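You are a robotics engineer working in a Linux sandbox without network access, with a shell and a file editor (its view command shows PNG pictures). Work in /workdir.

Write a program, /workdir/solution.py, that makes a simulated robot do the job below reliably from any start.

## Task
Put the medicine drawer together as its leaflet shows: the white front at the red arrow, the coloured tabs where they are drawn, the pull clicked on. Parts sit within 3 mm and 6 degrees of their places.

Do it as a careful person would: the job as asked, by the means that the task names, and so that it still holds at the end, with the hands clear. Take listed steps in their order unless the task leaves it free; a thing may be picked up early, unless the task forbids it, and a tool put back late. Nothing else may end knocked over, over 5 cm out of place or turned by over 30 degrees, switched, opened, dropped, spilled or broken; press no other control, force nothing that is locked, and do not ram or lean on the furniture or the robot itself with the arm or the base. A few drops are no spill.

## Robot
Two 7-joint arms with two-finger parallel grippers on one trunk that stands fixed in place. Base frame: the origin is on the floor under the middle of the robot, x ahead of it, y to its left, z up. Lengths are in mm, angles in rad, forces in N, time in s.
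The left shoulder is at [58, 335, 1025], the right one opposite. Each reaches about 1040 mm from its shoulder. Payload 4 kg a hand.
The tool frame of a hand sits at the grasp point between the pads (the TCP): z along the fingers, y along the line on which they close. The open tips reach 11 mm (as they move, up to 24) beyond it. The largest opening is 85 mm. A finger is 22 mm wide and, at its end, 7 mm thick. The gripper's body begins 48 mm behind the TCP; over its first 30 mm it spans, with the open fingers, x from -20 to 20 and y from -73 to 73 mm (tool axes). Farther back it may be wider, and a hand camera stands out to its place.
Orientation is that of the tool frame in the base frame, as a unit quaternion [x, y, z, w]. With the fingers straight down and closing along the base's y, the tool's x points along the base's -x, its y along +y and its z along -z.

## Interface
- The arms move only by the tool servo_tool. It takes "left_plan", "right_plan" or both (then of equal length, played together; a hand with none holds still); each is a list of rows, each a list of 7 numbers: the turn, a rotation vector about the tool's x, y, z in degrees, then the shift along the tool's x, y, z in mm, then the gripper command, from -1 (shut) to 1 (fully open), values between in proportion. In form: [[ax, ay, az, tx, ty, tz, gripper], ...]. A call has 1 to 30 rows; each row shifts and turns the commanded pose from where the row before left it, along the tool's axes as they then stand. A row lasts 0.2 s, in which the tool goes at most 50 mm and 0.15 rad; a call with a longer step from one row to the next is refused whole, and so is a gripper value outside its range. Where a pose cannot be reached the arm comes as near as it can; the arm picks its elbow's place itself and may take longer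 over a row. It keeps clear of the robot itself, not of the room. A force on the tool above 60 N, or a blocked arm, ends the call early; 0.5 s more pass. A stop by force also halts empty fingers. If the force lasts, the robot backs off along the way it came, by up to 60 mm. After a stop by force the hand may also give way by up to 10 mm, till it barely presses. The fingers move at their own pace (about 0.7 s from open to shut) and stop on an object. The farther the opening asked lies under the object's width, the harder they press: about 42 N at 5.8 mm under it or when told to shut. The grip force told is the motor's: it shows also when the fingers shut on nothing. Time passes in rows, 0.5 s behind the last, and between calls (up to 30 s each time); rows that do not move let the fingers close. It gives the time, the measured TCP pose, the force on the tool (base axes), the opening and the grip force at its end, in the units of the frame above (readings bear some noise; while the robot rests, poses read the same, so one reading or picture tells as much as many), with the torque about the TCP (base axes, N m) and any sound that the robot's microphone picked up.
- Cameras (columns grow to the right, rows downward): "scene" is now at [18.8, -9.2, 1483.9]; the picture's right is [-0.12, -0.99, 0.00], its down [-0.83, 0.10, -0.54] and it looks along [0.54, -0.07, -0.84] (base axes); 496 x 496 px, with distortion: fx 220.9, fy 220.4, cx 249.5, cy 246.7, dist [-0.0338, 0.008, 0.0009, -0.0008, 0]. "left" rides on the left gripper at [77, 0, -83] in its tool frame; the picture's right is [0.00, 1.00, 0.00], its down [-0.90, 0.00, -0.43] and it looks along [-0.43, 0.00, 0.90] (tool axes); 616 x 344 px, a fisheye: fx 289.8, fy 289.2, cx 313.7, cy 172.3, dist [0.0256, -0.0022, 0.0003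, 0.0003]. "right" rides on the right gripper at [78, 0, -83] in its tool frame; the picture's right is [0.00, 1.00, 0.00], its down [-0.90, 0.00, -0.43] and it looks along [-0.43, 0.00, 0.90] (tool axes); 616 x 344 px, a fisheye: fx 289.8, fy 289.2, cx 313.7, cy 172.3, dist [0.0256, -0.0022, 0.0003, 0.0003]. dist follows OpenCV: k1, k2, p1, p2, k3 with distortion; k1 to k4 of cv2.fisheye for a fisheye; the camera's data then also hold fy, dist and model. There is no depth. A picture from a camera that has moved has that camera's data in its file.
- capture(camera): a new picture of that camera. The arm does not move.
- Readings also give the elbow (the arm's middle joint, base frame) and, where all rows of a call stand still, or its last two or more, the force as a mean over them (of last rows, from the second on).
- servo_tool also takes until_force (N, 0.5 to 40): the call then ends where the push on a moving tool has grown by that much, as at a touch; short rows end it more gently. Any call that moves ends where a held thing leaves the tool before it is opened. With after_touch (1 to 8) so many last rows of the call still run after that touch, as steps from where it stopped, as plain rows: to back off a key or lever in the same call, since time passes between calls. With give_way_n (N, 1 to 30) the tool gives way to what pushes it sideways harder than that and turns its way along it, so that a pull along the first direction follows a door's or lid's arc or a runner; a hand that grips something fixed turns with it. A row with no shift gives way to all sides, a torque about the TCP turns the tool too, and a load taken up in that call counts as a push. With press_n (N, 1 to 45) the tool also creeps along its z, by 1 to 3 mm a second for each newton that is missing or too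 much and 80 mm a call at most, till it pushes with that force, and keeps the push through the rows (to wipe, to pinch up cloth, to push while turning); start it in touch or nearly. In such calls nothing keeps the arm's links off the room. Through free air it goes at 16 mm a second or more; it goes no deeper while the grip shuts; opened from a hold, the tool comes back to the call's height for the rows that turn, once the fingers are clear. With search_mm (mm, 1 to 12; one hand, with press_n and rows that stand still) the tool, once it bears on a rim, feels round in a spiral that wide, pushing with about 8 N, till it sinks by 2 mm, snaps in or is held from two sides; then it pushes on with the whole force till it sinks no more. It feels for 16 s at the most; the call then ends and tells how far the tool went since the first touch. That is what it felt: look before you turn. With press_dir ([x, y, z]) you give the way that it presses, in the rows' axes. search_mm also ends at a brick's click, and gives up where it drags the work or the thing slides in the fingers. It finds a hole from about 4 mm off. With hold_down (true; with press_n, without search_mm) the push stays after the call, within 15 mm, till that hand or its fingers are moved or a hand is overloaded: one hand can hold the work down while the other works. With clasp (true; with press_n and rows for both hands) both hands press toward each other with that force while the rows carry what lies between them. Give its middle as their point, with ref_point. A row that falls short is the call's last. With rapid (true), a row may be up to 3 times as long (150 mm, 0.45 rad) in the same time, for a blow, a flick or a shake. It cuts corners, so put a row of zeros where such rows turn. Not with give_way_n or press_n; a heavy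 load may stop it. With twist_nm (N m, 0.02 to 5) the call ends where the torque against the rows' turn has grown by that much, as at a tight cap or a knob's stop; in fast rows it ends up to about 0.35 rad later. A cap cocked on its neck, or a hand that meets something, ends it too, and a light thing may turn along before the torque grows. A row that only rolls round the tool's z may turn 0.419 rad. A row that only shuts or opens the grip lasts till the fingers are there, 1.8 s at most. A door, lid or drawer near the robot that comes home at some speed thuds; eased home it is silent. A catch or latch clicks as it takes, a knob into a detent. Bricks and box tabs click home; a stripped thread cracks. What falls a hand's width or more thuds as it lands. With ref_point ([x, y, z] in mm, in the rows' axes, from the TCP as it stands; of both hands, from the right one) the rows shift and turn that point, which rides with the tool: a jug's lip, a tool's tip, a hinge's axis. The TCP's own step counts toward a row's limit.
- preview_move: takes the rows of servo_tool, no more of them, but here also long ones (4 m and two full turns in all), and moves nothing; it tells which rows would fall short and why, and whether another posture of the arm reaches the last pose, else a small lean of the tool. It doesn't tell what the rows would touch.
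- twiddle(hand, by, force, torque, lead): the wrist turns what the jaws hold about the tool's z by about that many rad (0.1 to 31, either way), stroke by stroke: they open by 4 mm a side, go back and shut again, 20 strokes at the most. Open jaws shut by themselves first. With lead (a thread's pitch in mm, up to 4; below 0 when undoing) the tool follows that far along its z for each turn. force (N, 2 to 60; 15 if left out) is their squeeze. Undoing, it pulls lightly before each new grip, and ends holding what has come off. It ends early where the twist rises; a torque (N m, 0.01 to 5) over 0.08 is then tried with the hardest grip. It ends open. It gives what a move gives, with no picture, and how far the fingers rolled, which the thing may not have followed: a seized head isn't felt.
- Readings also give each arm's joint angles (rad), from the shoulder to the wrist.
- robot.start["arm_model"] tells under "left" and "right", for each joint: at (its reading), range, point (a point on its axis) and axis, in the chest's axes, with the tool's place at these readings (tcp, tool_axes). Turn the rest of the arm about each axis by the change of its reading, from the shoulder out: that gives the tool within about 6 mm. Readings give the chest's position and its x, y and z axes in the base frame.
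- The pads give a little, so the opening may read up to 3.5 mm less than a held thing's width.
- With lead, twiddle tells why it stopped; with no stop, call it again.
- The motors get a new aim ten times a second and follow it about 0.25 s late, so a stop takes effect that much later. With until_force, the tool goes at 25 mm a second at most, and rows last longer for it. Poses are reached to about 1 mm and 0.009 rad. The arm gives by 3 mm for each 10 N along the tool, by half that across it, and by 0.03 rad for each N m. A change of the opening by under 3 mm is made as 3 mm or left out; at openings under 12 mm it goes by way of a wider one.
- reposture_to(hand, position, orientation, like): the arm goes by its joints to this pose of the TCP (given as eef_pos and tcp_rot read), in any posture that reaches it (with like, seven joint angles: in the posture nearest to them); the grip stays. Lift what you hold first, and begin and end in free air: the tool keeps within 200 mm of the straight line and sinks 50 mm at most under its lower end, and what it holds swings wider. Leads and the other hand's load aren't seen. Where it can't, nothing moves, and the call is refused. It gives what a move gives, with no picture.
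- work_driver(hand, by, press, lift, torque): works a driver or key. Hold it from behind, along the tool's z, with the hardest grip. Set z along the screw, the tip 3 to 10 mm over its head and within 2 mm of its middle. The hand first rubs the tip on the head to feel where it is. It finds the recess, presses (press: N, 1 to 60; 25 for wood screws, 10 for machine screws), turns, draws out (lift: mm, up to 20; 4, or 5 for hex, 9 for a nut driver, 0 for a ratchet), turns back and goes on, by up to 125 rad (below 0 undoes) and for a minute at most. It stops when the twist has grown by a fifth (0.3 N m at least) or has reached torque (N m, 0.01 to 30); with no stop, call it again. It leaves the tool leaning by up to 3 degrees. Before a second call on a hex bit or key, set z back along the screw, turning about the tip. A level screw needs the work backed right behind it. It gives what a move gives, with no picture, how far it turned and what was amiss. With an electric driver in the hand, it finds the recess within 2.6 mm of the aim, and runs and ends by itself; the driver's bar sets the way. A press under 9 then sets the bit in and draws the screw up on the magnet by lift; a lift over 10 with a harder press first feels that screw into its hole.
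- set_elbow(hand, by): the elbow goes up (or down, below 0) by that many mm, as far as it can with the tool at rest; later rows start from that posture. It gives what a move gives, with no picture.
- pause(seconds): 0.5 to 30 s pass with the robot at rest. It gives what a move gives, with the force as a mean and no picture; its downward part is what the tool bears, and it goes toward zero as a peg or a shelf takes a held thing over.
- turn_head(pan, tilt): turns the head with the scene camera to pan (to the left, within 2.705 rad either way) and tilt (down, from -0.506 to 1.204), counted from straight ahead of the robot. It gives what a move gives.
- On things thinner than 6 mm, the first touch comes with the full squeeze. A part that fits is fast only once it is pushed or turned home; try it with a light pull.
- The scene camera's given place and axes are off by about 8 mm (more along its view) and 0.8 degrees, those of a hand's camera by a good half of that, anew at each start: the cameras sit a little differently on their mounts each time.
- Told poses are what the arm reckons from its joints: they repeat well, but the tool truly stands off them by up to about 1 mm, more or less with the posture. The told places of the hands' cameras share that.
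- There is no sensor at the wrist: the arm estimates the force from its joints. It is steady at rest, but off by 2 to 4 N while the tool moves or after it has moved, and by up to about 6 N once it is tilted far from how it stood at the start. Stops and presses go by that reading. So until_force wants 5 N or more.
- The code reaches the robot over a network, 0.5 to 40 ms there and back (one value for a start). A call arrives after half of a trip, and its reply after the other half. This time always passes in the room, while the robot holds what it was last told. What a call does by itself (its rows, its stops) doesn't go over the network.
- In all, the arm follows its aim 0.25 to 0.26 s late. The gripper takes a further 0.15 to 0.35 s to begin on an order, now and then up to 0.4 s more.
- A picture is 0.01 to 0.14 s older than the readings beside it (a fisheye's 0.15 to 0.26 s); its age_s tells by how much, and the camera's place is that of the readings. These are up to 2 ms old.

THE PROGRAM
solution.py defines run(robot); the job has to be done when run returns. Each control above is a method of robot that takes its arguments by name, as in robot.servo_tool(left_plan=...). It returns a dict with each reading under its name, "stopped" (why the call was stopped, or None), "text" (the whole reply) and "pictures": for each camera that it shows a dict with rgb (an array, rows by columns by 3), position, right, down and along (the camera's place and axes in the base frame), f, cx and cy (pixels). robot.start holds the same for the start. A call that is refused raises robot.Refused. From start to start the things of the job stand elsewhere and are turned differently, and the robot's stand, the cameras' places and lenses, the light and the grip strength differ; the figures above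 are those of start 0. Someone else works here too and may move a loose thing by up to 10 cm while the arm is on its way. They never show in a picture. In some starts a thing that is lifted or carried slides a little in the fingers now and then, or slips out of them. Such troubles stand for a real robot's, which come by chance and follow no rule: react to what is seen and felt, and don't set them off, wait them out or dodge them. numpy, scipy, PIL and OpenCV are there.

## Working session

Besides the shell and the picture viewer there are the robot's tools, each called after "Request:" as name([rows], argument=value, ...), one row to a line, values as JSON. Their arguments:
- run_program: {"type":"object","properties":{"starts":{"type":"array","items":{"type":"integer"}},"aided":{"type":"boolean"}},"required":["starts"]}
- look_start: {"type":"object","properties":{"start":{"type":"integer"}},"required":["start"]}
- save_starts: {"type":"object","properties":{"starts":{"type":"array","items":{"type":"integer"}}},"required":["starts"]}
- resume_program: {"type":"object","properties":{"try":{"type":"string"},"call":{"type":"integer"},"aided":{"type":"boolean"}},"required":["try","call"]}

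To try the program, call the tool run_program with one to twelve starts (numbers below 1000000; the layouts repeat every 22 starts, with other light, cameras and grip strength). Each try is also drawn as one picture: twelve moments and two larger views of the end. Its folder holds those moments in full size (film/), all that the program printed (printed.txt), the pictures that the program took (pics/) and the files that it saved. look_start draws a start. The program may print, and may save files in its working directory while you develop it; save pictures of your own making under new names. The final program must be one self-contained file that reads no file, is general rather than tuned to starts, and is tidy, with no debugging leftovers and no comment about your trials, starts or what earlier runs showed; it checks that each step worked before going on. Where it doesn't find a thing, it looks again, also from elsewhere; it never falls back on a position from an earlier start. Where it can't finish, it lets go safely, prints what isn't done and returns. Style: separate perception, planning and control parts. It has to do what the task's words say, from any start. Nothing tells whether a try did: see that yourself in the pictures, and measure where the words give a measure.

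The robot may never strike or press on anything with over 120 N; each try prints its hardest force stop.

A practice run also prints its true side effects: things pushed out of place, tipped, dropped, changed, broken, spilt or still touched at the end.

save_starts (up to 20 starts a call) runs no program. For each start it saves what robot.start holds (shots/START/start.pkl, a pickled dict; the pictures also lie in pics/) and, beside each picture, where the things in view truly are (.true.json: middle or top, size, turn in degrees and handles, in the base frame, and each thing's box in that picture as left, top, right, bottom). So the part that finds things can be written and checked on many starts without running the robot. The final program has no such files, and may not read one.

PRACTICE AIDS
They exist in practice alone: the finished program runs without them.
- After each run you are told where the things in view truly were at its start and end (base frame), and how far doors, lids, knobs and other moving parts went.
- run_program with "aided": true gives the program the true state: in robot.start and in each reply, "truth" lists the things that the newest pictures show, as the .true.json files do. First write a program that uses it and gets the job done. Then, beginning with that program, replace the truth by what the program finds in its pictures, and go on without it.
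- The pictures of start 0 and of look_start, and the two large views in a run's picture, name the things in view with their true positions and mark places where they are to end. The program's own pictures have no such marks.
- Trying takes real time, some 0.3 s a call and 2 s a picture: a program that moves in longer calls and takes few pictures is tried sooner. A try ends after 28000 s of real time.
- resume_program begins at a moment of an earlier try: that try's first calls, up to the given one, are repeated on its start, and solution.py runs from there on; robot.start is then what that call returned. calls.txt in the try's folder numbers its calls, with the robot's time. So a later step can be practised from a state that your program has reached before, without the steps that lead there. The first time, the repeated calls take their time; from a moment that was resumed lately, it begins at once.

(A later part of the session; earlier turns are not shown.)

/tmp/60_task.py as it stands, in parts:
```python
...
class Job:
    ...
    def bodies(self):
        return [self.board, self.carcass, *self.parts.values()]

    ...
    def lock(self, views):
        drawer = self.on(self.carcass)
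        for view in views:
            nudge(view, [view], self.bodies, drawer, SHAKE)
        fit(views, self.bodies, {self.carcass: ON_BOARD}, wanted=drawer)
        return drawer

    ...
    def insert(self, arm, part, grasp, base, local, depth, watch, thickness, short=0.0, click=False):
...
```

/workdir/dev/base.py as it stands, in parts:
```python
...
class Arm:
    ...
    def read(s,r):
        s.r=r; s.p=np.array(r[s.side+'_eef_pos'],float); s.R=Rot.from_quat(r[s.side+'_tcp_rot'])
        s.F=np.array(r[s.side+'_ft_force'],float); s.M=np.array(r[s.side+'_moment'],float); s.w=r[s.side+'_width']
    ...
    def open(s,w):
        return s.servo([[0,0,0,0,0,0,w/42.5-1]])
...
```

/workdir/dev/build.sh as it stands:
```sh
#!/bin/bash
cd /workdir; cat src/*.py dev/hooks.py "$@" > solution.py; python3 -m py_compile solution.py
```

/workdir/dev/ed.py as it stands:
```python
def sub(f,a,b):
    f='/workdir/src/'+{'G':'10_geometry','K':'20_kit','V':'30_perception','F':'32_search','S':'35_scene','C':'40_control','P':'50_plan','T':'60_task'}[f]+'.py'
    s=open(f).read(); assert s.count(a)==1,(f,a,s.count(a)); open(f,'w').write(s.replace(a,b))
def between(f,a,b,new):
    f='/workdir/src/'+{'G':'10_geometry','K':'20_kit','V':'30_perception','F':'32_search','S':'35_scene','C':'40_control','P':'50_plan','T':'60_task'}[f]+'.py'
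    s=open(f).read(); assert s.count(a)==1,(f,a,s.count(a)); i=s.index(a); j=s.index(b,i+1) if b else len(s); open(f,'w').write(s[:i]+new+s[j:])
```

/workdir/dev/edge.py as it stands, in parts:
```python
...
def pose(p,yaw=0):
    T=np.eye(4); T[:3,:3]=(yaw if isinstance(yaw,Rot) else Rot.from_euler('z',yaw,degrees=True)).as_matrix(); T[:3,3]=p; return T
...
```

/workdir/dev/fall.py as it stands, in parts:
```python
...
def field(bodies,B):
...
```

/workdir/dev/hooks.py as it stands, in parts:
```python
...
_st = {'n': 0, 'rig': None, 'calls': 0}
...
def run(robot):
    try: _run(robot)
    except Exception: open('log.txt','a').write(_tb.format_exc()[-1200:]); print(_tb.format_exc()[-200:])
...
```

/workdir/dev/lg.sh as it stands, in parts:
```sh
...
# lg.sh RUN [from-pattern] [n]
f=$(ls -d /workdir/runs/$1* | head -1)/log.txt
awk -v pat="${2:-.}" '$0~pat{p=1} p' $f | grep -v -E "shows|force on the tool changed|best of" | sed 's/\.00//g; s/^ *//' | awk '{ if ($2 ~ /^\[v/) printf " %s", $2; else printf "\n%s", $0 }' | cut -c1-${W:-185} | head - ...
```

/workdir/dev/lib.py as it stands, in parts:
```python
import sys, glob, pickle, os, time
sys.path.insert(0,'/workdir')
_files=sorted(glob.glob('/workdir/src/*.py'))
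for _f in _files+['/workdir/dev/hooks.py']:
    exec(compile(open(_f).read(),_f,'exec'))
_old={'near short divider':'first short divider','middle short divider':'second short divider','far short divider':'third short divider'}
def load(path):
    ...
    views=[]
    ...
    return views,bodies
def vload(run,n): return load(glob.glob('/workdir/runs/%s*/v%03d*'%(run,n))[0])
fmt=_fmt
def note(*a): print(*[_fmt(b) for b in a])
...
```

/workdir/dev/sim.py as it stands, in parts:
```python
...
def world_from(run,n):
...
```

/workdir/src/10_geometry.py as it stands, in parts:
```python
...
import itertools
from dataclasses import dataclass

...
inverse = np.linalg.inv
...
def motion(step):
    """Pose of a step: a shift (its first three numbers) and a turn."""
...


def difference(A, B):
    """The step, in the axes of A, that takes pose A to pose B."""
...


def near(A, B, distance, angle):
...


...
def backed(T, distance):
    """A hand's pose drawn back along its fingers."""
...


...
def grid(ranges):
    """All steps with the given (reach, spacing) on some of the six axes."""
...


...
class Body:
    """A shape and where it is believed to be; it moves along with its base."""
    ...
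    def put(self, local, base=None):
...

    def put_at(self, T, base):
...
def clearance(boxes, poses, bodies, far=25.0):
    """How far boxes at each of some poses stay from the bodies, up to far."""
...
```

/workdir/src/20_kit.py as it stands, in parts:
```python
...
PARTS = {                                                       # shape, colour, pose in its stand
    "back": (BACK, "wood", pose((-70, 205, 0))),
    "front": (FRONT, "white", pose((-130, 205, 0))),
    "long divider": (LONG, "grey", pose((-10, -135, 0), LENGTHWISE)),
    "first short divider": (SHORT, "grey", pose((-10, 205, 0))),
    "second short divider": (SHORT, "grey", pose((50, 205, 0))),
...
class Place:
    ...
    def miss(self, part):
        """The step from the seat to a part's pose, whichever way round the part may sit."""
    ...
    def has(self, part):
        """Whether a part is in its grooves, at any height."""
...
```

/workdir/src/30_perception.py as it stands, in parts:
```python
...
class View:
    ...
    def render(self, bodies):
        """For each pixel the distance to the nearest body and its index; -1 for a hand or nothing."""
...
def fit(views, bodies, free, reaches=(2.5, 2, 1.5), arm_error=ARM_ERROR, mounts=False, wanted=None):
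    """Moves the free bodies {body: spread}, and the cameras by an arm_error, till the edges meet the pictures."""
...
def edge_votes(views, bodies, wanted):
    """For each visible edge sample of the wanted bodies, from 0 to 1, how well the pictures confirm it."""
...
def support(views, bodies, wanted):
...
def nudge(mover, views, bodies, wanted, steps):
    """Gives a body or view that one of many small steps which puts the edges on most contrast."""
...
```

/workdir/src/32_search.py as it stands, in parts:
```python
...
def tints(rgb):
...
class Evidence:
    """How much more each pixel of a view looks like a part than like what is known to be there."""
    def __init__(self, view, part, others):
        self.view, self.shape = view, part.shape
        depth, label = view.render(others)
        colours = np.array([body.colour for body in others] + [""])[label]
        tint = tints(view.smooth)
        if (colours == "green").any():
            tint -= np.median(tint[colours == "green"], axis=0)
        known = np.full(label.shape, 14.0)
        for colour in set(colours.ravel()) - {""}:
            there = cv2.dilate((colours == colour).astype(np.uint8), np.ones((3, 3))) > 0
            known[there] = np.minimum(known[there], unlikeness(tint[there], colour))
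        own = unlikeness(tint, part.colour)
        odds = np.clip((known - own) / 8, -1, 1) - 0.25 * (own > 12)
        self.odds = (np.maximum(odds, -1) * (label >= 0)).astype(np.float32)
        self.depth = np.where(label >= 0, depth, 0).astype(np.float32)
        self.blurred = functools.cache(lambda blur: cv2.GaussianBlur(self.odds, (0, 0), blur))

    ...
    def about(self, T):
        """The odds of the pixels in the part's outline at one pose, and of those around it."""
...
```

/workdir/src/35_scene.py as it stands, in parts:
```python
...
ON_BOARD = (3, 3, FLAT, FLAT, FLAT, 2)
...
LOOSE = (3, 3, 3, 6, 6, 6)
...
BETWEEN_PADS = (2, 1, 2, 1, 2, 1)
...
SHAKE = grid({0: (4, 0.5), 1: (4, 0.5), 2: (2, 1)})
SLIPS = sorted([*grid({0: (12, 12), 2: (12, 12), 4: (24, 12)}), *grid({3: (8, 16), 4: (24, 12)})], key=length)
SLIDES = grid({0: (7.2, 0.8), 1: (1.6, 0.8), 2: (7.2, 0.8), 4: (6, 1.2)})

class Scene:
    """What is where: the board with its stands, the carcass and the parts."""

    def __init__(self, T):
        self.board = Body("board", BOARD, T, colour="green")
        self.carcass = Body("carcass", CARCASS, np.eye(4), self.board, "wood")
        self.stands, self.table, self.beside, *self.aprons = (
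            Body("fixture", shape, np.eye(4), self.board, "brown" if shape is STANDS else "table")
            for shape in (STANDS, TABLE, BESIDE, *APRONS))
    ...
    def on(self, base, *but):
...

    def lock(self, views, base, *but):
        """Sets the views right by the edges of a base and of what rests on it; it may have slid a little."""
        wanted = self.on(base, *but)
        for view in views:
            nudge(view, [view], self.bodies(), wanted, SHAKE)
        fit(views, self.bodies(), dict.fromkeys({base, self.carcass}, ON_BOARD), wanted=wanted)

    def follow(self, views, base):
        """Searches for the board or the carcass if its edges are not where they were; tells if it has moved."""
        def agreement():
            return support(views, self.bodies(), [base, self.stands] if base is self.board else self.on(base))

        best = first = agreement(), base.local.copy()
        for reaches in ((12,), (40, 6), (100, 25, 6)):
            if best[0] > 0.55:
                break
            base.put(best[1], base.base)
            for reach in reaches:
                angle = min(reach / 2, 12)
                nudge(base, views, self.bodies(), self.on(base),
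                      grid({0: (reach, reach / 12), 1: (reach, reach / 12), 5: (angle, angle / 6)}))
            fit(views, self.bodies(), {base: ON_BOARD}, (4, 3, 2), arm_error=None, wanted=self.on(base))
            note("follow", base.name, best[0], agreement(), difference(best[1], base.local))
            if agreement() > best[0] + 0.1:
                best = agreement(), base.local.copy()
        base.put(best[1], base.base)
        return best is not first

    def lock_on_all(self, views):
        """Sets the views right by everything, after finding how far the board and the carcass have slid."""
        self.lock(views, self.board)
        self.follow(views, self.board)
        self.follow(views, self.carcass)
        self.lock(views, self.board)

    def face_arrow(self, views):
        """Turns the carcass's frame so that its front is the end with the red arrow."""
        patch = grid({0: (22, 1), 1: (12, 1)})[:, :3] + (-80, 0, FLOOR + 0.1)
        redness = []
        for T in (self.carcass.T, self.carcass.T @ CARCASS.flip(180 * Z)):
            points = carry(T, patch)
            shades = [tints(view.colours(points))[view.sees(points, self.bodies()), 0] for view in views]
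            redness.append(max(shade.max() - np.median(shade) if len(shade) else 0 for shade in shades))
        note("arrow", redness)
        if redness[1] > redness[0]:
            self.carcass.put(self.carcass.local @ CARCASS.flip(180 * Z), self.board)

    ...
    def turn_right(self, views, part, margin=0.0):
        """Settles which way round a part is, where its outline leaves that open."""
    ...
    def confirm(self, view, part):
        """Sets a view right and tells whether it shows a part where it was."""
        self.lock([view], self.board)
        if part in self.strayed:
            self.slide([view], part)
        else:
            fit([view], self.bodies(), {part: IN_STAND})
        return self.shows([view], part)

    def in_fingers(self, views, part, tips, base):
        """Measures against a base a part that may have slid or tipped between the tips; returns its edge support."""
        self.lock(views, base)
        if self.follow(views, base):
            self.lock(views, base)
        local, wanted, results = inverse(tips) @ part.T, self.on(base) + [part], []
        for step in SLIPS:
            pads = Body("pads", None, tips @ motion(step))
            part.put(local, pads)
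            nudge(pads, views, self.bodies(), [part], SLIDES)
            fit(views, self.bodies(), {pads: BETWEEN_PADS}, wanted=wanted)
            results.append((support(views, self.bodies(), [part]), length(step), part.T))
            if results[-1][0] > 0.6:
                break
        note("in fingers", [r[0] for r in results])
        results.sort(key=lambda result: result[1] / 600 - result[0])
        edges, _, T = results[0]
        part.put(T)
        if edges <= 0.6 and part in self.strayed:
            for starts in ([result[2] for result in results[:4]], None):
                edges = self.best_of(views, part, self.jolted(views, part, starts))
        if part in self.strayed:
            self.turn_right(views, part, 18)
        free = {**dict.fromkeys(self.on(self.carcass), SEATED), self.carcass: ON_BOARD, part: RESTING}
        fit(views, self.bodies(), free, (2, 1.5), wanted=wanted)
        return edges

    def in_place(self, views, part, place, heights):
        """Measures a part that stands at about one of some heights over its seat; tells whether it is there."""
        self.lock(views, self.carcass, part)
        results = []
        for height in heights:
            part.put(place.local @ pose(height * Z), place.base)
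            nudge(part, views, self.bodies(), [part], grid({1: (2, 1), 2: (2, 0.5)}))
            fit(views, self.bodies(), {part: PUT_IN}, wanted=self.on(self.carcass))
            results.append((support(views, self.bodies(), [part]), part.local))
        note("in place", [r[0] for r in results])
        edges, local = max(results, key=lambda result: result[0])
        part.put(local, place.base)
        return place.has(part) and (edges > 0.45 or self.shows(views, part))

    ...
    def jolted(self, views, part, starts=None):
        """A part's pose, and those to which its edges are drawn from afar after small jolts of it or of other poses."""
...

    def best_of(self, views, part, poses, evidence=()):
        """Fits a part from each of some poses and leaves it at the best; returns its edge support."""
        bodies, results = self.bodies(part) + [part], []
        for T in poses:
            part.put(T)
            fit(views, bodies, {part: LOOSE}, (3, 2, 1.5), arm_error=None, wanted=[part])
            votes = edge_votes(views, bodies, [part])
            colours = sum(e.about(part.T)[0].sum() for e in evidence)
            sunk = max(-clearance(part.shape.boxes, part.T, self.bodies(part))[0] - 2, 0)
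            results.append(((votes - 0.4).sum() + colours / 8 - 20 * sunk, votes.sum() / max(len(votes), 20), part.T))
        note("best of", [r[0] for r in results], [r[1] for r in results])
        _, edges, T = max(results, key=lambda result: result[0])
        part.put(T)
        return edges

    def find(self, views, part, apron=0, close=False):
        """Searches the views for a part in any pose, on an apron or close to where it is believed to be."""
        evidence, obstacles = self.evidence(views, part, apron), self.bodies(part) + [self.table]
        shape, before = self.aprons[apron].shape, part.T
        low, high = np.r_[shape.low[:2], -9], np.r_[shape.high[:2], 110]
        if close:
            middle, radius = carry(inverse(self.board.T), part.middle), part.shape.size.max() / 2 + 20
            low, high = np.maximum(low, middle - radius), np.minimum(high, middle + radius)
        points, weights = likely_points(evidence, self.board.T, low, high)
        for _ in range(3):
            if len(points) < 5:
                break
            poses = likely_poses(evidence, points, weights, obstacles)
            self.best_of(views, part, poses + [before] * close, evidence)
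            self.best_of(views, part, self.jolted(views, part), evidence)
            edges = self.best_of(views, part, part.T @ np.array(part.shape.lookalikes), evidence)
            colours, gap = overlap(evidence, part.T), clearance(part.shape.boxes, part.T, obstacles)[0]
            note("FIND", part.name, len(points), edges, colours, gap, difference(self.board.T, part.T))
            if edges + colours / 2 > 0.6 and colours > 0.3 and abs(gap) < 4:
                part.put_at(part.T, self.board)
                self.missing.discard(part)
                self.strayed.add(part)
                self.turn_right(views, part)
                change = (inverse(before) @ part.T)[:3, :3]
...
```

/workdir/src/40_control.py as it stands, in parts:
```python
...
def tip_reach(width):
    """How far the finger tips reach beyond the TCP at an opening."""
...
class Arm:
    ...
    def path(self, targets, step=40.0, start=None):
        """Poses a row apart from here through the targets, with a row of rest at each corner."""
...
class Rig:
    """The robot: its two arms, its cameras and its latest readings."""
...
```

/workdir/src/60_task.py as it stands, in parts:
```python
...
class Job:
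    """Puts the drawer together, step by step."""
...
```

```bash
cd /workdir && cat > /tmp/e4.py <<'E'
import sys; sys.path.insert(0,'/workdir/dev')
from ed import *
between('S','''        local, wanted, results = inverse(tips)''','''        if part in self.strayed:
            self.turn_right(views, part, 18)''','''        local, wanted = inverse(tips) @ part.T, self.on(base) + [part]
        evidence, guesses = self.evidence(views, part), []
        for step, slides in [(SLIPS[0], SLIDES / 5)] + [(step, SLIDES) for step in SLIPS]:
            pads = Body("pads", None, tips @ motion(step))
            part.put(local, pads)
            nudge(pads, views, self.bodies(), [part], slides)
            fit(views, self.bodies(), {pads: BETWEEN_PADS}, wanted=wanted)
            guesses.append(self.judge(part, evidence))
            if len(guesses) > 1 and max(guesses).edges > 0.6:
                break
        note("in fingers", len(guesses), [g.merit for g in guesses[:2]], max(guesses).merit, max(guesses).edges)
        part.put(max(guesses).T)
        edges = max(guesses).edges
        if edges <= 0.6 and part in self.strayed:
            for starts in ([guess.T for guess in sorted(guesses)[-4:]], None):
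                edges = self.best_of(part, self.jolted(views, part, starts), evidence)
''')
between('S','''    def best_of(''','''    def find(''','''    def judge(self, part, evidence):
        """How well edges and colours bear out a part's pose, and that it sinks into nothing."""
        votes = edge_votes([e.view for e in evidence], self.bodies(part) + [part], [part])
        colours = sum(e.about(part.T)[0].sum() for e in evidence)
        sunk = max(-clearance(part.shape.boxes, part.T, self.bodies(part))[0] - 2, 0)
        return Guess((votes - 0.4).sum() + colours / 8 - 20 * sunk, votes.sum() / max(len(votes), 20), part.T)

    def best_of(self, part, poses, evidence):
        """Fits a part from each of some poses and leaves it at the best; returns its edge support."""
        views, guesses = [e.view for e in evidence], []
        for T in poses:
            part.put(T)
            fit(views, self.bodies(part) + [part], {part: LOOSE}, (3, 2, 1.5), arm_error=None, wanted=[part])
            guesses.append(self.judge(part, evidence))
        part.put(max(guesses).T)
        return max(guesses).edges

''')
sub('S','self.best_of(views, part, poses + [before]','self.best_of(part, poses + [before]')
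sub('S','self.best_of(views, part, self.jolted(views, part), evidence)','self.best_of(part, self.jolted(views, part), evidence)')
sub('S','self.best_of(views, part, part.T @','self.best_of(part, part.T @')
sub('S','''class Scene:''','''@dataclass(order=True)
class Guess:
    """A pose that a part may have, ranked by its merit."""
    merit: float
    edges: float                # the share of its edges that the pictures confirm
    T: np.ndarray = field(compare=False)


class Scene:''')
sub('G','import dataclass','import dataclass, field')
E
python3 /tmp/e4.py; cat > dev/held_t.py <<'E'
# re-measures saved held views; prints those that change
import sys; sys.path.insert(0,'/workdir/dev')
from sim import *
import lib; lib.note=lambda *a: 0
cnt=0; t0=time.time()
for d in sorted(sum([glob.glob('/workdir/runs/%s*'%r) for r in sys.argv[1:]],[])):
    name=None; strayed=set(); done=set(); run=os.path.basename(d); L=open(d+'/log.txt').read().split('\n')
    for i,l in enumerate(L):
        for k in PARTS:
            if 'PICK '+k in l: name=k
            if 'FIND '+k in l: strayed.add(k)
            if 'SEATED '+k+' True' in l: done.add(k)
        if ' measure ' in l: ch=np.array(l.split('[')[2].split(']')[0].split(),float); old=l.split('[')[1].split(']')[0]
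        if '_held' in l and ' miss ' in L[i+1]:
            n=int(l.split('[v')[1][:3]); rig,S,pl,views=world_from(run,n); p=S.parts[name]; T1=p.T; T0=T1@inverse(motion(ch)); p.put(T0)
            for k in done-{name}: S.parts[k].put_at(S.parts[k].T,S.carcass)
            if name in strayed: continue
            a=rig.left if views[0].name=='left' else rig.right
            e=S.in_fingers(views,p,backed(a.T,-tip_reach(a.width)),S.carcass); cnt+=1
            if not near(T1,p.T,1.0,1.5): print(run[1:],n,name[:9],old,'%.2f'%e,'was',fmt(ch.round(1)).replace('0 ',' '),'now',fmt(difference(T0,p.T).round(1)).replace('0 ',' '),flush=True)
print(cnt,time.time()-t0)
E
export OMP_NUM_THREADS=1 OPENBLAS_NUM_THREADS=1; (python3 dev/held_t.py 025_start2 > /tmp/h1.txt 2>&1 &) ; timeout 560 python3 dev/held_t.py 030 > /tmp/h2.txt 2>&1; cat /tmp/h1.txt /tmp/h2.txt
```

```text
25_start22 18 first sho 0.75 0.78 0.83 was [0.3 4.3 -0.2 0.1 -0.1 0.10] now [0.3 -0.2 -0.1 -0.2 -0.1 0.00]
25_start22 19 first sho 0.82 0.82 0.87 was [-0.2 -3.2 0.6 -0.5 0.2 -0.10] now [0.1 -4.6 0.1 -0.0 0.0 -0.00]
25_start22 47 name plat 0.48 0.95 0.70 was [0.7 -0.4 -0.1 0.5 0.3 -0.10] now [-0.1 -0.1 0.6 0.2 0.1 0.10]
25_start23 17 first sho 0.73 0.63 0.69 was [-0.2 3.8 0.5 0.4 0.1 0.10] now [-0.1 -0.2 0.3 -0.0 0.1 0.10]
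25_start23 49 name plat 0.59 0.93 0.75 was [-0.8 0.4 0.3 -0.3 -0.9 0.20] now [0.1 0.0 -0.4 0.2 -0.2 -0.10]
25_start24 18 first sho 0.63 0.70 0.69 was [-0.0 5.1 -0.5 0.2 -0.0 0.00] now [-0.2 -0.2 -0.4 0.0 0.1 0.00]
25_start25 17 first sho 0.89 0.79 0.82 was [-0.1 4.8 0.7 0.2 0.0 -0.10] now [-0.1 0.3 0.7 -0.1 0.1 -0.10]
25_start25 19 first sho 0.91 0.76 0.81 was [0.0 5.4 -0.1 -0.1 0.0 -0.00] now [-0.0 0.2 -0.1 -0.3 0.1 -0.00]
25_start25 21 first sho 0.88 0.69 0.71 was [0.1 4.6 -0.1 -0.1 0.0 0.00] now [0.1 1.2 -0.1 -0.2 0.0 0.00]
25_start25 24 first sho 0.86 0.77 0.79 was [-0.2 4.8 0.1 0.0 0.0 0.10] now [-0.3 0.3 0.2 -0.4 0.1 -0.00]
30_start10 74 yellow ta 0.71 0.72 0.76 was [-0.5 0.2 -0.2 1.0 0.0 0.00] now [-0.5 -0.2 0.2 -0.9 0.1 0.20]
30_start6 31 red tab 0.71 0.47 0.65 was [-0.4 0.4 -3.1 1.7 1.0 0.00] now [-0.5 0.0 -0.7 -0.0 1.6 -0.30]
30_start9 37 yellow ta 0.87 0.75 0.81 was [1.2 0.6 0.6 -0.8 -0.2 0.10] now [1.2 0.7 0.2 1.1 -0.3 -0.10]
101 221.94457721710205
```

```bash
cd /workdir && sleep 100; tail -n +11 /tmp/h1.txt; cat > dev/moved.py <<'E'

# ---- dev: shifts what is believed of the carcass, to practise finding it again
_travel = Rig.travel
_set_up = Job.set_up
def _set_up2(self, T): _set_up(self, T); _st['scene'] = self.scene
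Job.set_up = _set_up2
_moved = set()
def _travel2(self, paths, rest=0):
    return _travel(self, paths, rest)
_insert = Job.insert
def _insert2(self, hold, place):
    name = hold.part.name
    rnd = np.random.default_rng(int(abs(self.rig.robot.start['left_eef_pos'][0]) * 10) * 31 + list(PARTS).index(name))
    if name not in _moved and rnd.random() < 0.35:
        a = rnd.uniform(0, 6.28); r = rnd.uniform(20, 70); step = np.array([-abs(r * np.cos(a)), r * np.sin(a), 0, 0, 0, rnd.uniform(-10, 10)])
        C = self.scene.carcass; C.put(C.local @ motion(step), C.base); note('OWN SHIFT', name, step)
    _moved.add(name)
    return _insert(self, hold, place)
Job.insert = _insert2
E
dev/build.sh dev/moved.py
```

```text
86 232.4337613582611
```

Request:
run_program(starts=[15,16,17,18])

```text
start 15: the program ran to its end; ended at 1006 s after 336 calls; force stops 1, the hardest at 66 N; side effects: none; picture: runs/031_start15/film.png
truly, at the start (base frame, mm): drawer front middle [560.0, 175.0, 786.0], turned -90.0 degrees; drawer back middle [620.0, 175.0, 776.0], turned 90.0 degrees; long divider middle [680.0, -165.0, 774.0], turned 0.0 degrees; short divider middle [680.0, 175.0, 774.0], turned -90.0 degrees; red index tab middle [680.0, -230.0, 775.0], turned -90.0 degrees; short divider middle [800.0, 175.0, 774.0], turned -90.0 degrees; yellow index tab middle [740.0, -230.0, 775.0], turned -90.0 degrees; short divider middle [740.0, 175.0, 774.0], turned -90.0 degrees; blue index tab middle [800.0, -230.0, 775.0], turned -90.0 degrees; name plate middle [670.0, -298.0, 769.0], turned -90.0 degrees; teal pull middle [580.0, -255.0, 779.0], turned -90.0 degrees; plaster pack middle [565.0, 370.0, 748.0], turned -87.0 degrees; folded green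 t-shirt middle [661.0, -475.0, 771.0], turned -89.0 degrees; gauze pack middle [640.0, 365.0, 748.0], turned -94.0 degrees; folded green t-shirt middle [660.0, -484.0, 750.0], turned -91.0 degrees; medicine drawer carcass middle [690.0, -30.0, 778.0], turned -90.0 degrees
truly, at the end (base frame, mm): drawer front middle [581.0, -22.0, 791.0], turned -85.0 degrees; drawer back middle [781.0, -5.0, 781.0], turned 95.0 degrees; long divider middle [681.0, -13.0, 779.0], turned 5.0 degrees; short divider middle [731.0, -9.0, 779.0], turned -85.0 degrees; red index tab middle [634.0, -52.0, 804.0], turned -85.0 degrees; short divider middle [631.0, -17.0, 779.0], turned -85.0 degrees; yellow index tab middle [669.0, -134.0, 756.0], turned -92.0 degrees; short divider middle [681.0, -13.0, 779.0], turned -85.0 degrees; blue index tab middle [718.0, 36.0, 771.0], turned 13.0 degrees; name plate middle [670.0, -298.0, 769.0], turned -90.0 degrees; teal pull middle [579.0, -255.0, 778.0], turned -90.0 degrees; plaster pack middle [565.0, 370.0, 748.0], turned -87.0 degrees; folded green t-shirt middle [661.0, -475.0, 771.0], turned -89.0 degrees; gauze pack middle [640.0, 365.0, 748.0], turned -94.0 degrees; folded green t-shirt middle [660.0, -484.0, 750.0], turned -91.0 degrees; ointment pack middle [715.0, 370.0, 748.0], turned -88.0 degrees
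Try 1 for the yellow tab: the yellow tab does not sit in its place.
Try 2 for the yellow tab: there is no way to hold or shove the yellow tab.
Try 1 for the blue tab: the left hand did not get to its place (out of reach).
Try 2 for the blue tab: the blue tab is not to be found.
Try 3 for the blue tab: the blue tab is not to be found.
Try 4 for the blue tab: the blue tab is no longer where it was.
Try 5 for the blue tab: the blue tab is not to be found.
Try 6 for the blue tab: the blue tab is not to be found.
Try 7 for the blue tab: the blue tab is not to be found.
Try 8 for the blue tab: the blue tab is not to be found.
Try 9 for the blue tab: the blue tab is not to be found.
Try 10 for the blue tab: the blue tab is no longer where it was.
Not finished: the blue tab is no longer where it was. Not in place: yellow tab, blue tab, pull, name plate.

start 16: the program ran to its end; ended at 747 s after 354 calls; force stops 0; side effects: none; picture: runs/031_start16/film.png
truly, at the start (base frame, mm): drawer front middle [560.0, 225.0, 786.0], turned -90.0 degrees; drawer back middle [620.0, 225.0, 776.0], turned 90.0 degrees; long divider middle [680.0, -115.0, 774.0], turned 0.0 degrees; short divider middle [680.0, 225.0, 774.0], turned -90.0 degrees; red index tab middle [680.0, -180.0, 775.0], turned -90.0 degrees; short divider middle [800.0, 225.0, 774.0], turned -90.0 degrees; yellow index tab middle [740.0, -180.0, 775.0], turned -90.0 degrees; short divider middle [740.0, 225.0, 774.0], turned -90.0 degrees; blue index tab middle [800.0, -180.0, 775.0], turned -90.0 degrees; name plate middle [670.0, -248.0, 769.0], turned -90.0 degrees; teal pull middle [580.0, -205.0, 779.0], turned -90.0 degrees; medicine drawer carcass middle [690.0, 20.0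, 778.0], turned -90.0 degrees; drawer parts board middle [680.0, 20.0, 760.0], turned -90.0 degrees; plaster pack middle [565.0, 420.0, 748.0], turned -87.0 degrees
truly, at the end (base frame, mm): drawer front middle [598.0, 16.0, 791.0], turned -92.0 degrees; drawer back middle [798.0, 10.0, 781.0], turned 88.0 degrees; long divider middle [698.0, 13.0, 779.0], turned -2.0 degrees; short divider middle [748.0, 11.0, 779.0], turned -92.0 degrees; red index tab middle [650.0, 51.0, 804.0], turned -91.0 degrees; short divider middle [649.0, 14.0, 779.0], turned -92.0 degrees; yellow index tab middle [698.0, -24.0, 804.0], turned -92.0 degrees; short divider middle [698.0, 13.0, 779.0], turned -92.0 degrees; blue index tab middle [750.0, 48.0, 804.0], turned -92.0 degrees; name plate middle [589.0, 16.0, 809.0], turned 88.0 degrees; teal pull middle [588.0, 16.0, 806.0], turned -91.0 degrees; plaster pack middle [565.0, 420.0, 748.0], turned -87.0 degrees; folded green t-shirt middle [661.0, -425.0, 771.0], turned -89.0 degrees; gauze pack middle [640.0, 415.0, 748.0], turned -94.0 degrees; folded green t-shirt middle [660.0, -434.0, 750.0], turned -91.0 degrees; ointment pack middle [715.0, 420.0, 748.0], turned -88.0 degrees
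Try 1 for the blue tab: the blue tab does not sit in its place.
Try 1 for the name plate: the part slipped out of the fingers.
The drawer is put together.

start 17: the program ran to its end; ended at 787 s after 353 calls; force stops 0; side effects: none; picture: runs/031_start17/film.png
truly, at the start (base frame, mm): drawer front middle [560.0, 125.0, 786.0], turned -90.0 degrees; drawer back middle [620.0, 125.0, 776.0], turned 90.0 degrees; long divider middle [680.0, -215.0, 774.0], turned 0.0 degrees; short divider middle [680.0, 125.0, 774.0], turned -90.0 degrees; red index tab middle [680.0, -280.0, 775.0], turned -90.0 degrees; short divider middle [800.0, 125.0, 774.0], turned -90.0 degrees; yellow index tab middle [740.0, -280.0, 775.0], turned -90.0 degrees; short divider middle [740.0, 125.0, 774.0], turned -90.0 degrees; blue index tab middle [800.0, -280.0, 775.0], turned -90.0 degrees; name plate middle [670.0, -348.0, 769.0], turned -90.0 degrees; teal pull middle [565.0, -284.0, 776.0], turned -121.0 degrees; medicine drawer carcass middle [690.0, -80.0, 778.0], turned -90.0 degrees; drawer parts board middle [680.0, -80.0, 760.0], turned -90.0 degrees; folded green t-shirt middle [661.0, -525.0, 771.0], turned -89.0 degrees; folded green t-shirt middle [660.0, -534.0, 750.0], turned -91.0 degrees; plaster pack middle [565.0, 320.0, 748.0], turned -87.0 degrees
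truly, at the end (base frame, mm): drawer front middle [592.0, -78.0, 791.0], turned -90.0 degrees; drawer back middle [792.0, -80.0, 781.0], turned 90.0 degrees; long divider middle [692.0, -79.0, 779.0], turned -1.0 degrees; short divider middle [741.0, -80.0, 779.0], turned -90.0 degrees; red index tab middle [642.0, -43.0, 804.0], turned -90.0 degrees; short divider middle [641.0, -79.0, 779.0], turned -90.0 degrees; yellow index tab middle [692.0, -115.0, 804.0], turned -90.0 degrees; short divider middle [692.0, -79.0, 779.0], turned -90.0 degrees; blue index tab middle [741.0, -43.0, 804.0], turned -90.0 degrees; name plate middle [583.0, -78.0, 809.0], turned -91.0 degrees; teal pull middle [581.0, -78.0, 806.0], turned -91.0 degrees; plaster pack middle [565.0, 320.0, 748.0], turned -87.0 degrees; folded green t-shirt middle [661.0, -525.0, 771.0], turned -89.0 degrees; gauze pack middle [640.0, 315.0, 748.0], turned -94.0 degrees; folded green t-shirt middle [660.0, -534.0, 750.0], turned -91.0 degrees; ointment pack middle [715.0, 320.0, 748.0], turned -88.0 degrees
Try 1 for the back: the part slipped out of the fingers.
Try 1 for the front: the front does not sit in its place.
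The drawer is put together.

start 18: the program ran to its end; ended at 768 s after 349 calls; force stops 0; side effects: none; picture: runs/031_start18/film.png
truly, at the start (base frame, mm): drawer front middle [560.0, 225.0, 786.0], turned -90.0 degrees; drawer back middle [620.0, 225.0, 776.0], turned 90.0 degrees; long divider middle [680.0, -115.0, 774.0], turned 0.0 degrees; short divider middle [680.0, 225.0, 774.0], turned -90.0 degrees; red index tab middle [680.0, -180.0, 775.0], turned -90.0 degrees; short divider middle [800.0, 225.0, 774.0], turned -90.0 degrees; yellow index tab middle [740.0, -180.0, 775.0], turned -90.0 degrees; short divider middle [740.0, 225.0, 774.0], turned -90.0 degrees; blue index tab middle [800.0, -180.0, 775.0], turned -90.0 degrees; name plate middle [670.0, -248.0, 769.0], turned -90.0 degrees; teal pull middle [574.0, -187.0, 775.0], turned -87.0 degrees; plaster pack middle [565.0, 420.0, 748.0], turned -87.0 degrees; folded green t-shirt middle [661.0, -425.0, 771.0], turned -89.0 degrees; folded green t-shirt middle [660.0, -434.0, 750.0], turned -91.0 degrees; gauze pack middle [640.0, 415.0, 748.0], turned -94.0 degrees; ointment pack middle [715.0, 420.0, 748.0], turned -88.0 degrees
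truly, at the end (base frame, mm): drawer front middle [590.0, 20.0, 791.0], turned -90.0 degrees; drawer back middle [790.0, 21.0, 781.0], turned 90.0 degrees; long divider middle [690.0, 20.0, 779.0], turned -180.0 degrees; short divider middle [740.0, 20.0, 779.0], turned 90.0 degrees; red index tab middle [640.0, 56.0, 804.0], turned -89.0 degrees; short divider middle [640.0, 20.0, 779.0], turned -90.0 degrees; yellow index tab middle [691.0, -15.0, 804.0], turned -90.0 degrees; short divider middle [690.0, 20.0, 779.0], turned -90.0 degrees; blue index tab middle [740.0, 57.0, 804.0], turned -90.0 degrees; name plate middle [581.0, 20.0, 809.0], turned -89.0 degrees; teal pull middle [580.0, 20.0, 806.0], turned -89.0 degrees; plaster pack middle [565.0, 420.0, 748.0], turned -87.0 degrees; folded green t-shirt middle [661.0, -425.0, 771.0], turned -89.0 degrees; gauze pack middle [640.0, 415.0, 748.0], turned -94.0 degrees; folded green t-shirt middle [660.0, -434.0, 750.0], turned -91.0 degrees; ointment pack middle [715.0, 420.0, 748.0], turned -88.0 degrees
Try 1 for the long divider: the part slipped out of the fingers.
Try 1 for the first short divider: the part slipped out of the fingers.
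The drawer is put together.
```

```bash
cd /workdir; for s in 15 16 17 18; do echo == $s; awk '/OWN SHIFT/{n=0;p=1;print} p&&/follow|measure/{print;n++; if(/measure/)p=0} /TROUBLE/{if(t++<2)print}' runs/031_start$s/log.txt | sed 's/\.00//g; s/^ *//; s/\([0-9]\{2,\}\)\.[0-9]*/\1/g; s/ -*0 -*0 -*0 / /' | cut -c1-110; done
```

```text
== 15
52 OWN SHIFT back [-14 21 -2]
56 follow carcass 0.07 0.27 [11 -8.54 2.09]
56 follow carcass 0.27 0.62 [4.94 -8.87 -0.27]
56 measure [0.94 0.88] [0.34 0.97 -1.26 0.06 -0.31 -0.01] base [0.92 0.89]
251 OWN SHIFT red tab [-13 -62 -0.98]
255 follow carcass 0.16 0.33 [12 -8.89 0.15]
255 follow carcass 0.33 0.33 [-0.01 0 -0.01]
255 follow carcass 0.33 0.33 [-0.01 0 -0.01]
255 measure [0.63 0.62] [-1.21 0.06 0.13 1.16 0.15 -0.42] base [0.51 0.38]
308 TROUBLE the yellow tab does not sit in its place
356 TROUBLE there is no way to hold or shove the yellow tab
== 16
80 OWN SHIFT front [-51 -23 -5.45]
84 follow carcass 0.09 0.12 [-5.84 -8.60 5.26]
84 follow carcass 0.09 0.31 [42 26 5.78]
84 follow carcass 0.31 0.53 [7.32 0.02 -0.03]
84 measure [0.81 0.81] [-0.43 0.98 0.76 -0.14 0.59 0.30] base [0.79 0.84]
186 OWN SHIFT second short divider [-57 7.97 1.10]
191 follow carcass 0.13 0.21 [-0.02 -9.10 0.08]
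191 follow carcass 0.13 0.21 [-0.02 -9.10 0.08]
191 follow carcass 0.13 0.54 [54 -8.98 -0.05]
191 measure [0.98 0.92] [-0.01 -0.36 -0.53 -0.04 0.15 -0.04] base [0.77 0.68]
256 OWN SHIFT red tab [-30 -10 9.60]
259 follow carcass 0.09 0.17 [-12 8.27 -6.80]
259 follow carcass 0.09 0.57 [35 2.27 -9.93]
259 measure [0.31 0.66] [0.31 -0.51 -0.71 0.13 -0.12 -0.25] base [0.86 0.87]
357 OWN SHIFT blue tab [-43 27 3.53]
361 follow carcass 0.10 0.12 [-5.99 -13 -5.27]
361 follow carcass 0.10 0.20 [-3.75 -24 -4]
361 follow carcass 0.10 0.23 [-7.17 -30 -3.68]
361 measure [0.21 0.72] [-1.21 -0.09 1.70 -1.61 0.65 -0.16] base [0.33 0.37]
415 TROUBLE the blue tab does not sit in its place
616 TROUBLE the part slipped out of the fingers
== 17
69 TROUBLE the part slipped out of the fingers
132 OWN SHIFT back [-35 -50 -0.33]
136 follow carcass 0.12 0.11 [0.04 -4.03 0.03]
136 follow carcass 0.12 0.14 [-17 40 -0.53]
136 follow carcass 0.12 0.52 [34 51 -0.05]
136 measure [0.62 0.79] [0.85 0.22 -1.02 -0.13 -0.14 0.10] base [0.78 0.80]
171 OWN SHIFT front [-62 10 -3.70]
176 follow carcass 0.13 0.32 [5.41 -5.31 3.66]
176 follow carcass 0.32 0.37 [5.03 -0.04 0.05]
176 follow carcass 0.32 0.37 [5.03 -0.05 0.05]
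176 measure [0.54 0.45] [1.02 0.08 -3.43 0.42 -1.19 0.58] base [0.47 0.33]
221 TROUBLE the front does not sit in its place
429 OWN SHIFT third short divider [-38 31 5.50]
434 follow carcass 0.05 0.06 [-12 1.53 2.29]
434 follow carcass 0.05 0.55 [33 -36 -5.19]
434 measure [0.33 0.90] [0.01 -2.50 -3.22 -5.09 -0.12 0.07] base [0.80 0.67]
498 OWN SHIFT yellow tab [-35 10 9.57]
502 follow carcass 0.09 0.12 [-8.36 -9.64 -6.29]
502 follow carcass 0.09 0.35 [37 -12 -9.75]
502 follow carcass 0.35 0.42 [0.11 -2.16 0.11]
502 measure [0.74 0.65] [0.29 0.10 0.16 -0.29 0.97 0.02] base [0.75 0.79]
== 18
150 TROUBLE the part slipped out of the fingers
382 TROUBLE the part slipped out of the fingers
```

```bash
cd /workdir && grep -h " measure" runs/025*/log.txt runs/029*/log.txt runs/030*/log.txt | sed 's/.*base \[//; s/\]//' | awk '{print int(($1+$2)/2*20)/20}' | sort -n | uniq -c | tr '\n' ';'; cat > /tmp/e5.py <<'E'
import sys; sys.path.insert(0,'/workdir/dev')
from ed import *
between('S','''    def lock(''','''    def face_arrow(''','''    def lock(self, views, base, *but):
        """Sets the views right by the edges of a base and of what rests on it; returns their support."""
        wanted = self.on(base, *but)
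        for view in views:
            nudge(view, [view], self.bodies(), wanted, SHAKE)
        fit(views, self.bodies(), dict.fromkeys({base, self.carcass}, ON_BOARD), wanted=wanted)
        return support(views, self.bodies(), [base, self.stands] if base is self.board else wanted)

    def wooden_spots(self, views, count=3):
        """The poses on the board at which the carcass covers most of what looks like wood."""
        others = self.bodies(*self.on(self.carcass)) + self.aprons[1:]
        poses, spots = self.carcass.local @ motion(CARCASS_MOVES), []
        cover = sum(Evidence(view, self.carcass, others).cover(self.board.T @ poses, 3.0) for view in views)
        for _ in range(count):
            spots.append(poses[cover.argmax()])
            cover[near(spots[-1], poses, 15, 7)] = -np.inf
        return spots

    def follow(self, views, base, *but):
        """Sets the views right by the board or the carcass, which is searched for if it is not where it was."""
        first = base.local.copy()
        edges = self.lock(views, base, *but)
        if edges > 0.6:
            return
        results = [(edges + 0.03, base.local, [view.error for view in views])]
        for local in [first] + (self.wooden_spots(views) if base is self.carcass else []):
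            base.put(local, base.base)
            for view in views:
                view.error = np.eye(4)
            for scale in (1, 0.3):
                nudge(base, views, self.bodies(), self.on(base, *but), scale * SCRAPES)
            results.append((self.lock(views, base, *but), base.local, [view.error for view in views]))
        _, base.local, errors = max(results, key=lambda result: result[0])
        note("follow", base.name, [r[0] for r in results], difference(first, base.local))
        for view, error in zip(views, errors):
            view.error = error

    def lock_on_all(self, views):
        """Sets the views right by everything, after finding how far the board and the carcass have slid."""
        self.follow(views, self.board)
        self.follow(views, self.carcass)
        self.lock(views, self.board)

''')
sub('S','''        self.lock(views, base)
        if self.follow(views, base):
            self.lock(views, base)
''','''        self.follow(views, base)
''')
sub('S','''        self.lock(views, self.carcass, part)
''','''        self.follow(views, self.carcass, part)
''')
sub('S','''SLIPS = sorted''','''SCRAPES = grid({0: (15, 1), 1: (15, 1), 5: (5, 1)})
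CARCASS_MOVES = grid({0: (110, 10), 1: (110, 10), 5: (30, 5)})
SLIPS = sorted''')
E
python3 /tmp/e5.py; cat > dev/follow_t.py <<'E'
import sys; sys.path.insert(0,'/workdir/dev')
from sim import *
import lib; last=[]; lib.note=lambda *a: last.append(a)
rnd=np.random.default_rng(int(sys.argv[1])); bad=0; N=int(sys.argv[2]); t0=time.time()
files=sorted(glob.glob('/workdir/runs/025*/v*_held.pkl')+glob.glob('/workdir/runs/025*/v*_done.pkl')[::3]+glob.glob('/workdir/runs/030*/v*_search.pkl'))
for f in rnd.choice(files,N,replace=False):
    run=f.split('/')[-2]; n=int(f.split('/')[-1][1:4]); rig,S,pl,views=world_from(run,n); C=S.carcass; T=C.T
    for k,p in S.parts.items():
        if p not in S.missing and pl[k].has(p) and pl[k].miss(p)[2]<3 and C in pl[k].base.chain: p.put_at(p.T,C)
    a=rnd.uniform(0,6.28); r=rnd.uniform(5,100); step=np.array([r*np.cos(a),r*np.sin(a),0,0,0,rnd.uniform(-20,20)])
    C.put(C.local@motion(step),C.base)
    for v in views: v.error=np.eye(4)
    S.follow(views,C)
    if not near(T,C.T,2,1): bad+=1; print(run,f.split('/')[-1][:-4],fmt(step[[0,1,5]].round()),fmt(difference(T,C.T)[[0,1,5]].round()),fmt(last[-1][2]),flush=True)
print(bad,'of',N,(time.time()-t0)/N)
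E
export OMP_NUM_THREADS=1 OPENBLAS_NUM_THREADS=1; python3 dev/follow_t.py 0 40 > /tmp/f1.txt 2>&1 & python3 dev/follow_t.py 1 40 > /tmp/f2.txt 2>&1; wait; echo; cat /tmp/f1.txt /tmp/f2.txt | sed 's/\.00//g'
```

```text
      5 0.45;      7 0.5;     11 0.55;      7 0.6;     35 0.65;    134 0.7;    245 0.75;    150 0.8;     49 0.85;     24 0.9;      1 27.05;      1 58.1;      1 84.85;      1 86.9;      1 145.5;      1 159.9;      1 172.55;      1 192.95;      1 202.65;      1 208.4;      1 237.3;      1 243.35;      1 245;      1 259.1;      1 261;      1 265.8;      1 377.65;      1 437.7;
025_start26 v032_held [-22 36 16] [49 169 0] [0.10 0.09 0.13 0.06 0.28]
025_start27 v006_done [9 64 -17] [-71 188 0] [0.12 0.10 0.13 0.39 0.37]
025_start27 v013_held [39 -69 -10] [140 -187 -0] [0.08 0.09 0.07 0.23 0.10]
025_start22 v040_done [28 39 12] [99 158 0] [0.09 0.09 0.08 0.15 0.07]
025_start30 v046_held [-21 66 -12] [92 149 0] [0.12 0.09 0.24 0.29 0.17]
025_start22 v019_held [-64 -67 -2] [-70 -73 0] [0.15 0.22 0.10 0.08 0.12]
025_start27 v038_done [50 -15 -3] [55 -0 -0] [0.16 0.29 0.09 0.12 0.08]
025_start22 v014_done [-73 -68 18] [-74 -68 19] [0.12 0.10 0.06 0.10 0.09]
025_start23 v037_held [-75 19 -0] [-74 19 -0] [0.15 0.12 0.05 0.14 0.11]
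025_start26 v013_held [-78 -14 -3] [-66 0 -0] [0.09 0.28 0.13 0.12 0.15]
025_start22 v034_held [56 49 17] [135 180 1] [0.11 0.09 0.32 0.21 0.29]
025_start22 v018_held [6 -1 15] [5 -1 14] [0.14 0.13 0.09 0.06 0.07]
025_start22 v043_held [95 -12 -14] [91 -10 -14] [0.13 0.13 0.09 0.10 0.11]
025_start26 v004_held [88 -16 13] [88 1 7] [0.13 0.19 0.09 0.08 0.06]
025_start27 v024_held [-27 3 12] [67 136 36] [0.11 0.15 0.12 0.15 0.16]
025_start30 v028_held [-87 33 -18] [-225 -57 -41] [0.10 0.09 0.11 0.07 0.07]
025_start31 v012_held [-7 -63 -19] [-150 -119 -29] [0.11 0.09 0.11 0.12 0.10]
025_start25 v033_held [-1 -6 10] [-2 -4 3] [0.19 0.23 0.16 0.19 0.15]
025_start24 v033_done [-93 -7 -17] [-94 -7 -17] [0.10 0.09 0.05 0.08 0.09]
025_start30 v009_held [3 17 -8] [5 4 -5] [0.21 0.23 0.07 0.10 0.09]
025_start23 v031_held [-30 -12 -3] [-50 -0 0] [0.12 0.48 0.11 0.14 0.10]
025_start31 v029_held [27 -59 18] [168 -145 6] [0.14 0.14 0.04 0.08 0.29]
025_start26 v048_held [-39 42 4] [56 149 0] [0.11 0.15 0.11 0.25 0.30]
025_start24 v050_done [8 -5 13] [144 -95 -4] [0.18 0.17 0.12 0.19 0.15]
025_start24 v037_held [-72 43 -20] [-136 183 -0] [0.11 0.09 0.21 0.24 0.21]
025_start27 v025_held [-11 71 18] [82 133 43] [0.13 0.11 0.13 0.19 0.13]
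025_start27 v037_held [61 62 -18] [59 62 -18] [0.11 0.08 0.06 0.08 0.07]
27 of 40 5.726759994029999
025_start26 v012_held [-54 -67 4] [-66 -75 0] [0.09 0.14 0.09 0.08 0.12]
025_start24 v030_held [-5 85 0] [-0 79 -0] [0.31 0.33 0.06 0.15 0.12]
025_start26 v006_done [29 -63 11] [-63 -208 11] [0.07 0.07 0.06 0.04 0.13]
025_start23 v016_held [29 76 -12] [144 179 -39] [0.11 0.10 0.11 0.12 0.11]
025_start25 v038_held [75 42 14] [193 -28 40] [0.11 0.11 0.12 0.13 0.13]
025_start24 v035_held [35 -35 -9] [135 -176 17] [0.10 0.09 0.10 0.11 0.08]
025_start31 v039_held [66 3 9] [63 4 9] [0.12 0.11 0.09 0.09 0.10]
025_start22 v016_held [16 -27 -11] [95 -174 -13] [0.13 0.12 0.22 0.09 0.12]
025_start23 v013_held [-52 -62 19] [-123 -170 -8] [0.09 0.06 0.08 0.09 0.13]
025_start22 v017_held [-54 29 -19] [-118 176 10] [0.09 0.10 0.12 0.08 0.12]
025_start25 v036_held [51 -45 -10] [51 -45 -10] [0.15 0.14 0.13 0.12 0.12]
025_start22 v040_done [3 -25 13] [-0 -21 13] [0.15 0.13 0.10 0.10 0.09]
025_start25 v010_done [77 32 -13] [198 94 -46] [0.09 0.08 0.14 0.09 0.15]
025_start26 v013_held [-25 25 8] [-143 132 -10] [0.10 0.11 0.11 0.09 0.11]
025_start23 v018_held [19 38 -20] [20 36 -20] [0.12 0.08 0.12 0.10 0.11]
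025_start24 v042_done [-3 45 -16] [-92 169 -0] [0.12 0.10 0.18 0.18 0.16]
025_start23 v019_held [-23 -6 20] [-96 -149 0] [0.12 0.09 0.22 0.10 0.13]
025_start25 v045_held [1 29 -17] [75 -110 0] [0.13 0.10 0.13 0.16 0.14]
025_start31 v012_held [-4 77 8] [-3 65 4] [0.15 0.16 0.13 0.13 0.12]
025_start31 v032_done [28 29 -3] [51 26 -4] [0.08 0.12 0.09 0.08 0.10]
025_start24 v016_held [39 -63 -5] [51 -72 -0] [0.12 0.21 0.08 0.04 0.11]
025_start30 v046_held [-38 13 -16] [-39 15 -16] [0.13 0.10 0.12 0.13 0.12]
025_start24 v005_held [9 31 -7] [-1 38 -0] [0.14 0.25 0.13 0.13 0.15]
025_start26 v045_held [-23 55 19] [44 189 3] [0.13 0.11 0.20 0.17 0.13]
025_start26 v049_held [7 -32 11] [7 -31 11] [0.16 0.12 0.13 0.13 0.14]
025_start31 v035_held [-19 -3 19] [-97 -148 -2] [0.13 0.11 0.12 0.17 0.10]
025_start30 v024_held [-27 19 14] [-164 102 22] [0.10 0.09 0.15 0.14 0.11]
025_start24 v049_held [53 53 -12] [183 147 -1] [0.13 0.11 0.17 0.25 0.19]
025_start25 v051_held [-21 17 14] [71 115 36] [0.16 0.17 0.18 0.20 0.18]
29 of 40 5.357766664028167
```

```bash
cd /workdir && cat > /tmp/b7.py <<'E'
import sys; sys.path.insert(0,'/workdir/dev')
from sim import *
o=[]
for d in sorted(glob.glob('/workdir/runs/025*')+glob.glob('/workdir/runs/029*')+glob.glob('/workdir/runs/03*')):
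    rig,S,pl,views=world_from(os.path.basename(d),1)
    for v in views[:2]:
        B=S.bodies()+S.aprons[:1]; _,l=v.render(B); t=tints(v.smooth)[...,0]; o.append((np.median(t[l==0]),np.median(t[l==len(B)-1])))
o=np.array(o); print(o.min(0),o.max(0))
E
python3 /tmp/b7.py
```

```text
[-0.35 -0.03] [-0.19  0.12]
```

```bash
cd /workdir && python3 - <<'E'
import sys; sys.path.insert(0,'/workdir/dev')
from ed import *
sub('F','''        if (colours == "green").any():
            tint -= np.median(tint[colours == "green"], axis=0)
''','''        bare_board = (colours == "green") & (tint[..., 0] < -0.09)
        if bare_board.any():
            tint -= np.median(tint[bare_board], axis=0)
''')
E
export OMP_NUM_THREADS=1 OPENBLAS_NUM_THREADS=1; python3 dev/follow_t.py 0 40 > /tmp/f1.txt 2>&1 & python3 dev/follow_t.py 1 40 > /tmp/f2.txt 2>&1; wait; echo; cat /tmp/f1.txt /tmp/f2.txt | sed 's/\.00//g' | tail -30
```

```text
025_start23 v031_held [-30 -12 -3] [50 0 0] [0.12 0.48 0.56 0.56 0.56]
025_start24 v037_held [-72 43 -20] [51 -0 -0] [0.11 0.09 0.37 0.37 0.12]
2 of 40 6.620908457040787
025_start25 v036_held [51 -45 -10] [50 0 0] [0.15 0.14 0.37 0.55 0.55]
025_start25 v010_done [77 32 -13] [5 0 0] [0.09 0.08 0.66 0.39 0.39]
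2 of 40 6.393396085500717
```

```bash
cd /workdir && python3 - <<'E'
import sys; sys.path.insert(0,'/workdir/dev')
from ed import *
between('S','''    def follow(''','''    def lock_on_all(''','''    def follow(self, views, base, *but):
        """Sets the views right by the board or the carcass, which is searched for if it is not where it was."""
        def guess_from(local, scales=(1, 0.3)):
            base.put(local, base.base)
            for view in views:
                view.error = np.eye(4)
            for scale in scales:
                nudge(base, views, self.bodies(), self.on(base, *but), scale * SCRAPES)
            edges = self.lock(views, base, *but)
            return Guess(edges - 0.03 * bool(scales), edges, base.local)

        first = base.local
        guesses = [guess_from(first, ())]
        if guesses[0].edges < 0.6:
            guesses += map(guess_from, [first] + (self.wooden_spots(views) if base is self.carcass else []))
            guesses += map(guess_from, max(guesses).T @ pose(np.outer((-50, -5, 5, 50), X)))    # grooves look alike
            note("follow", base.name, [g.edges for g in guesses], difference(first, max(guesses).T))
            guess_from(max(guesses).T, ())

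''')
E
export OMP_NUM_THREADS=1 OPENBLAS_NUM_THREADS=1; python3 dev/follow_t.py 0 40 > /tmp/f1.txt 2>&1 & python3 dev/follow_t.py 1 40 > /tmp/f2.txt 2>&1; wait; echo; cat /tmp/f1.txt /tmp/f2.txt | sed 's/\.00//g' | tail -30
```

```text
0 of 40 11.300532937049866
0 of 40 10.750035828351974
```

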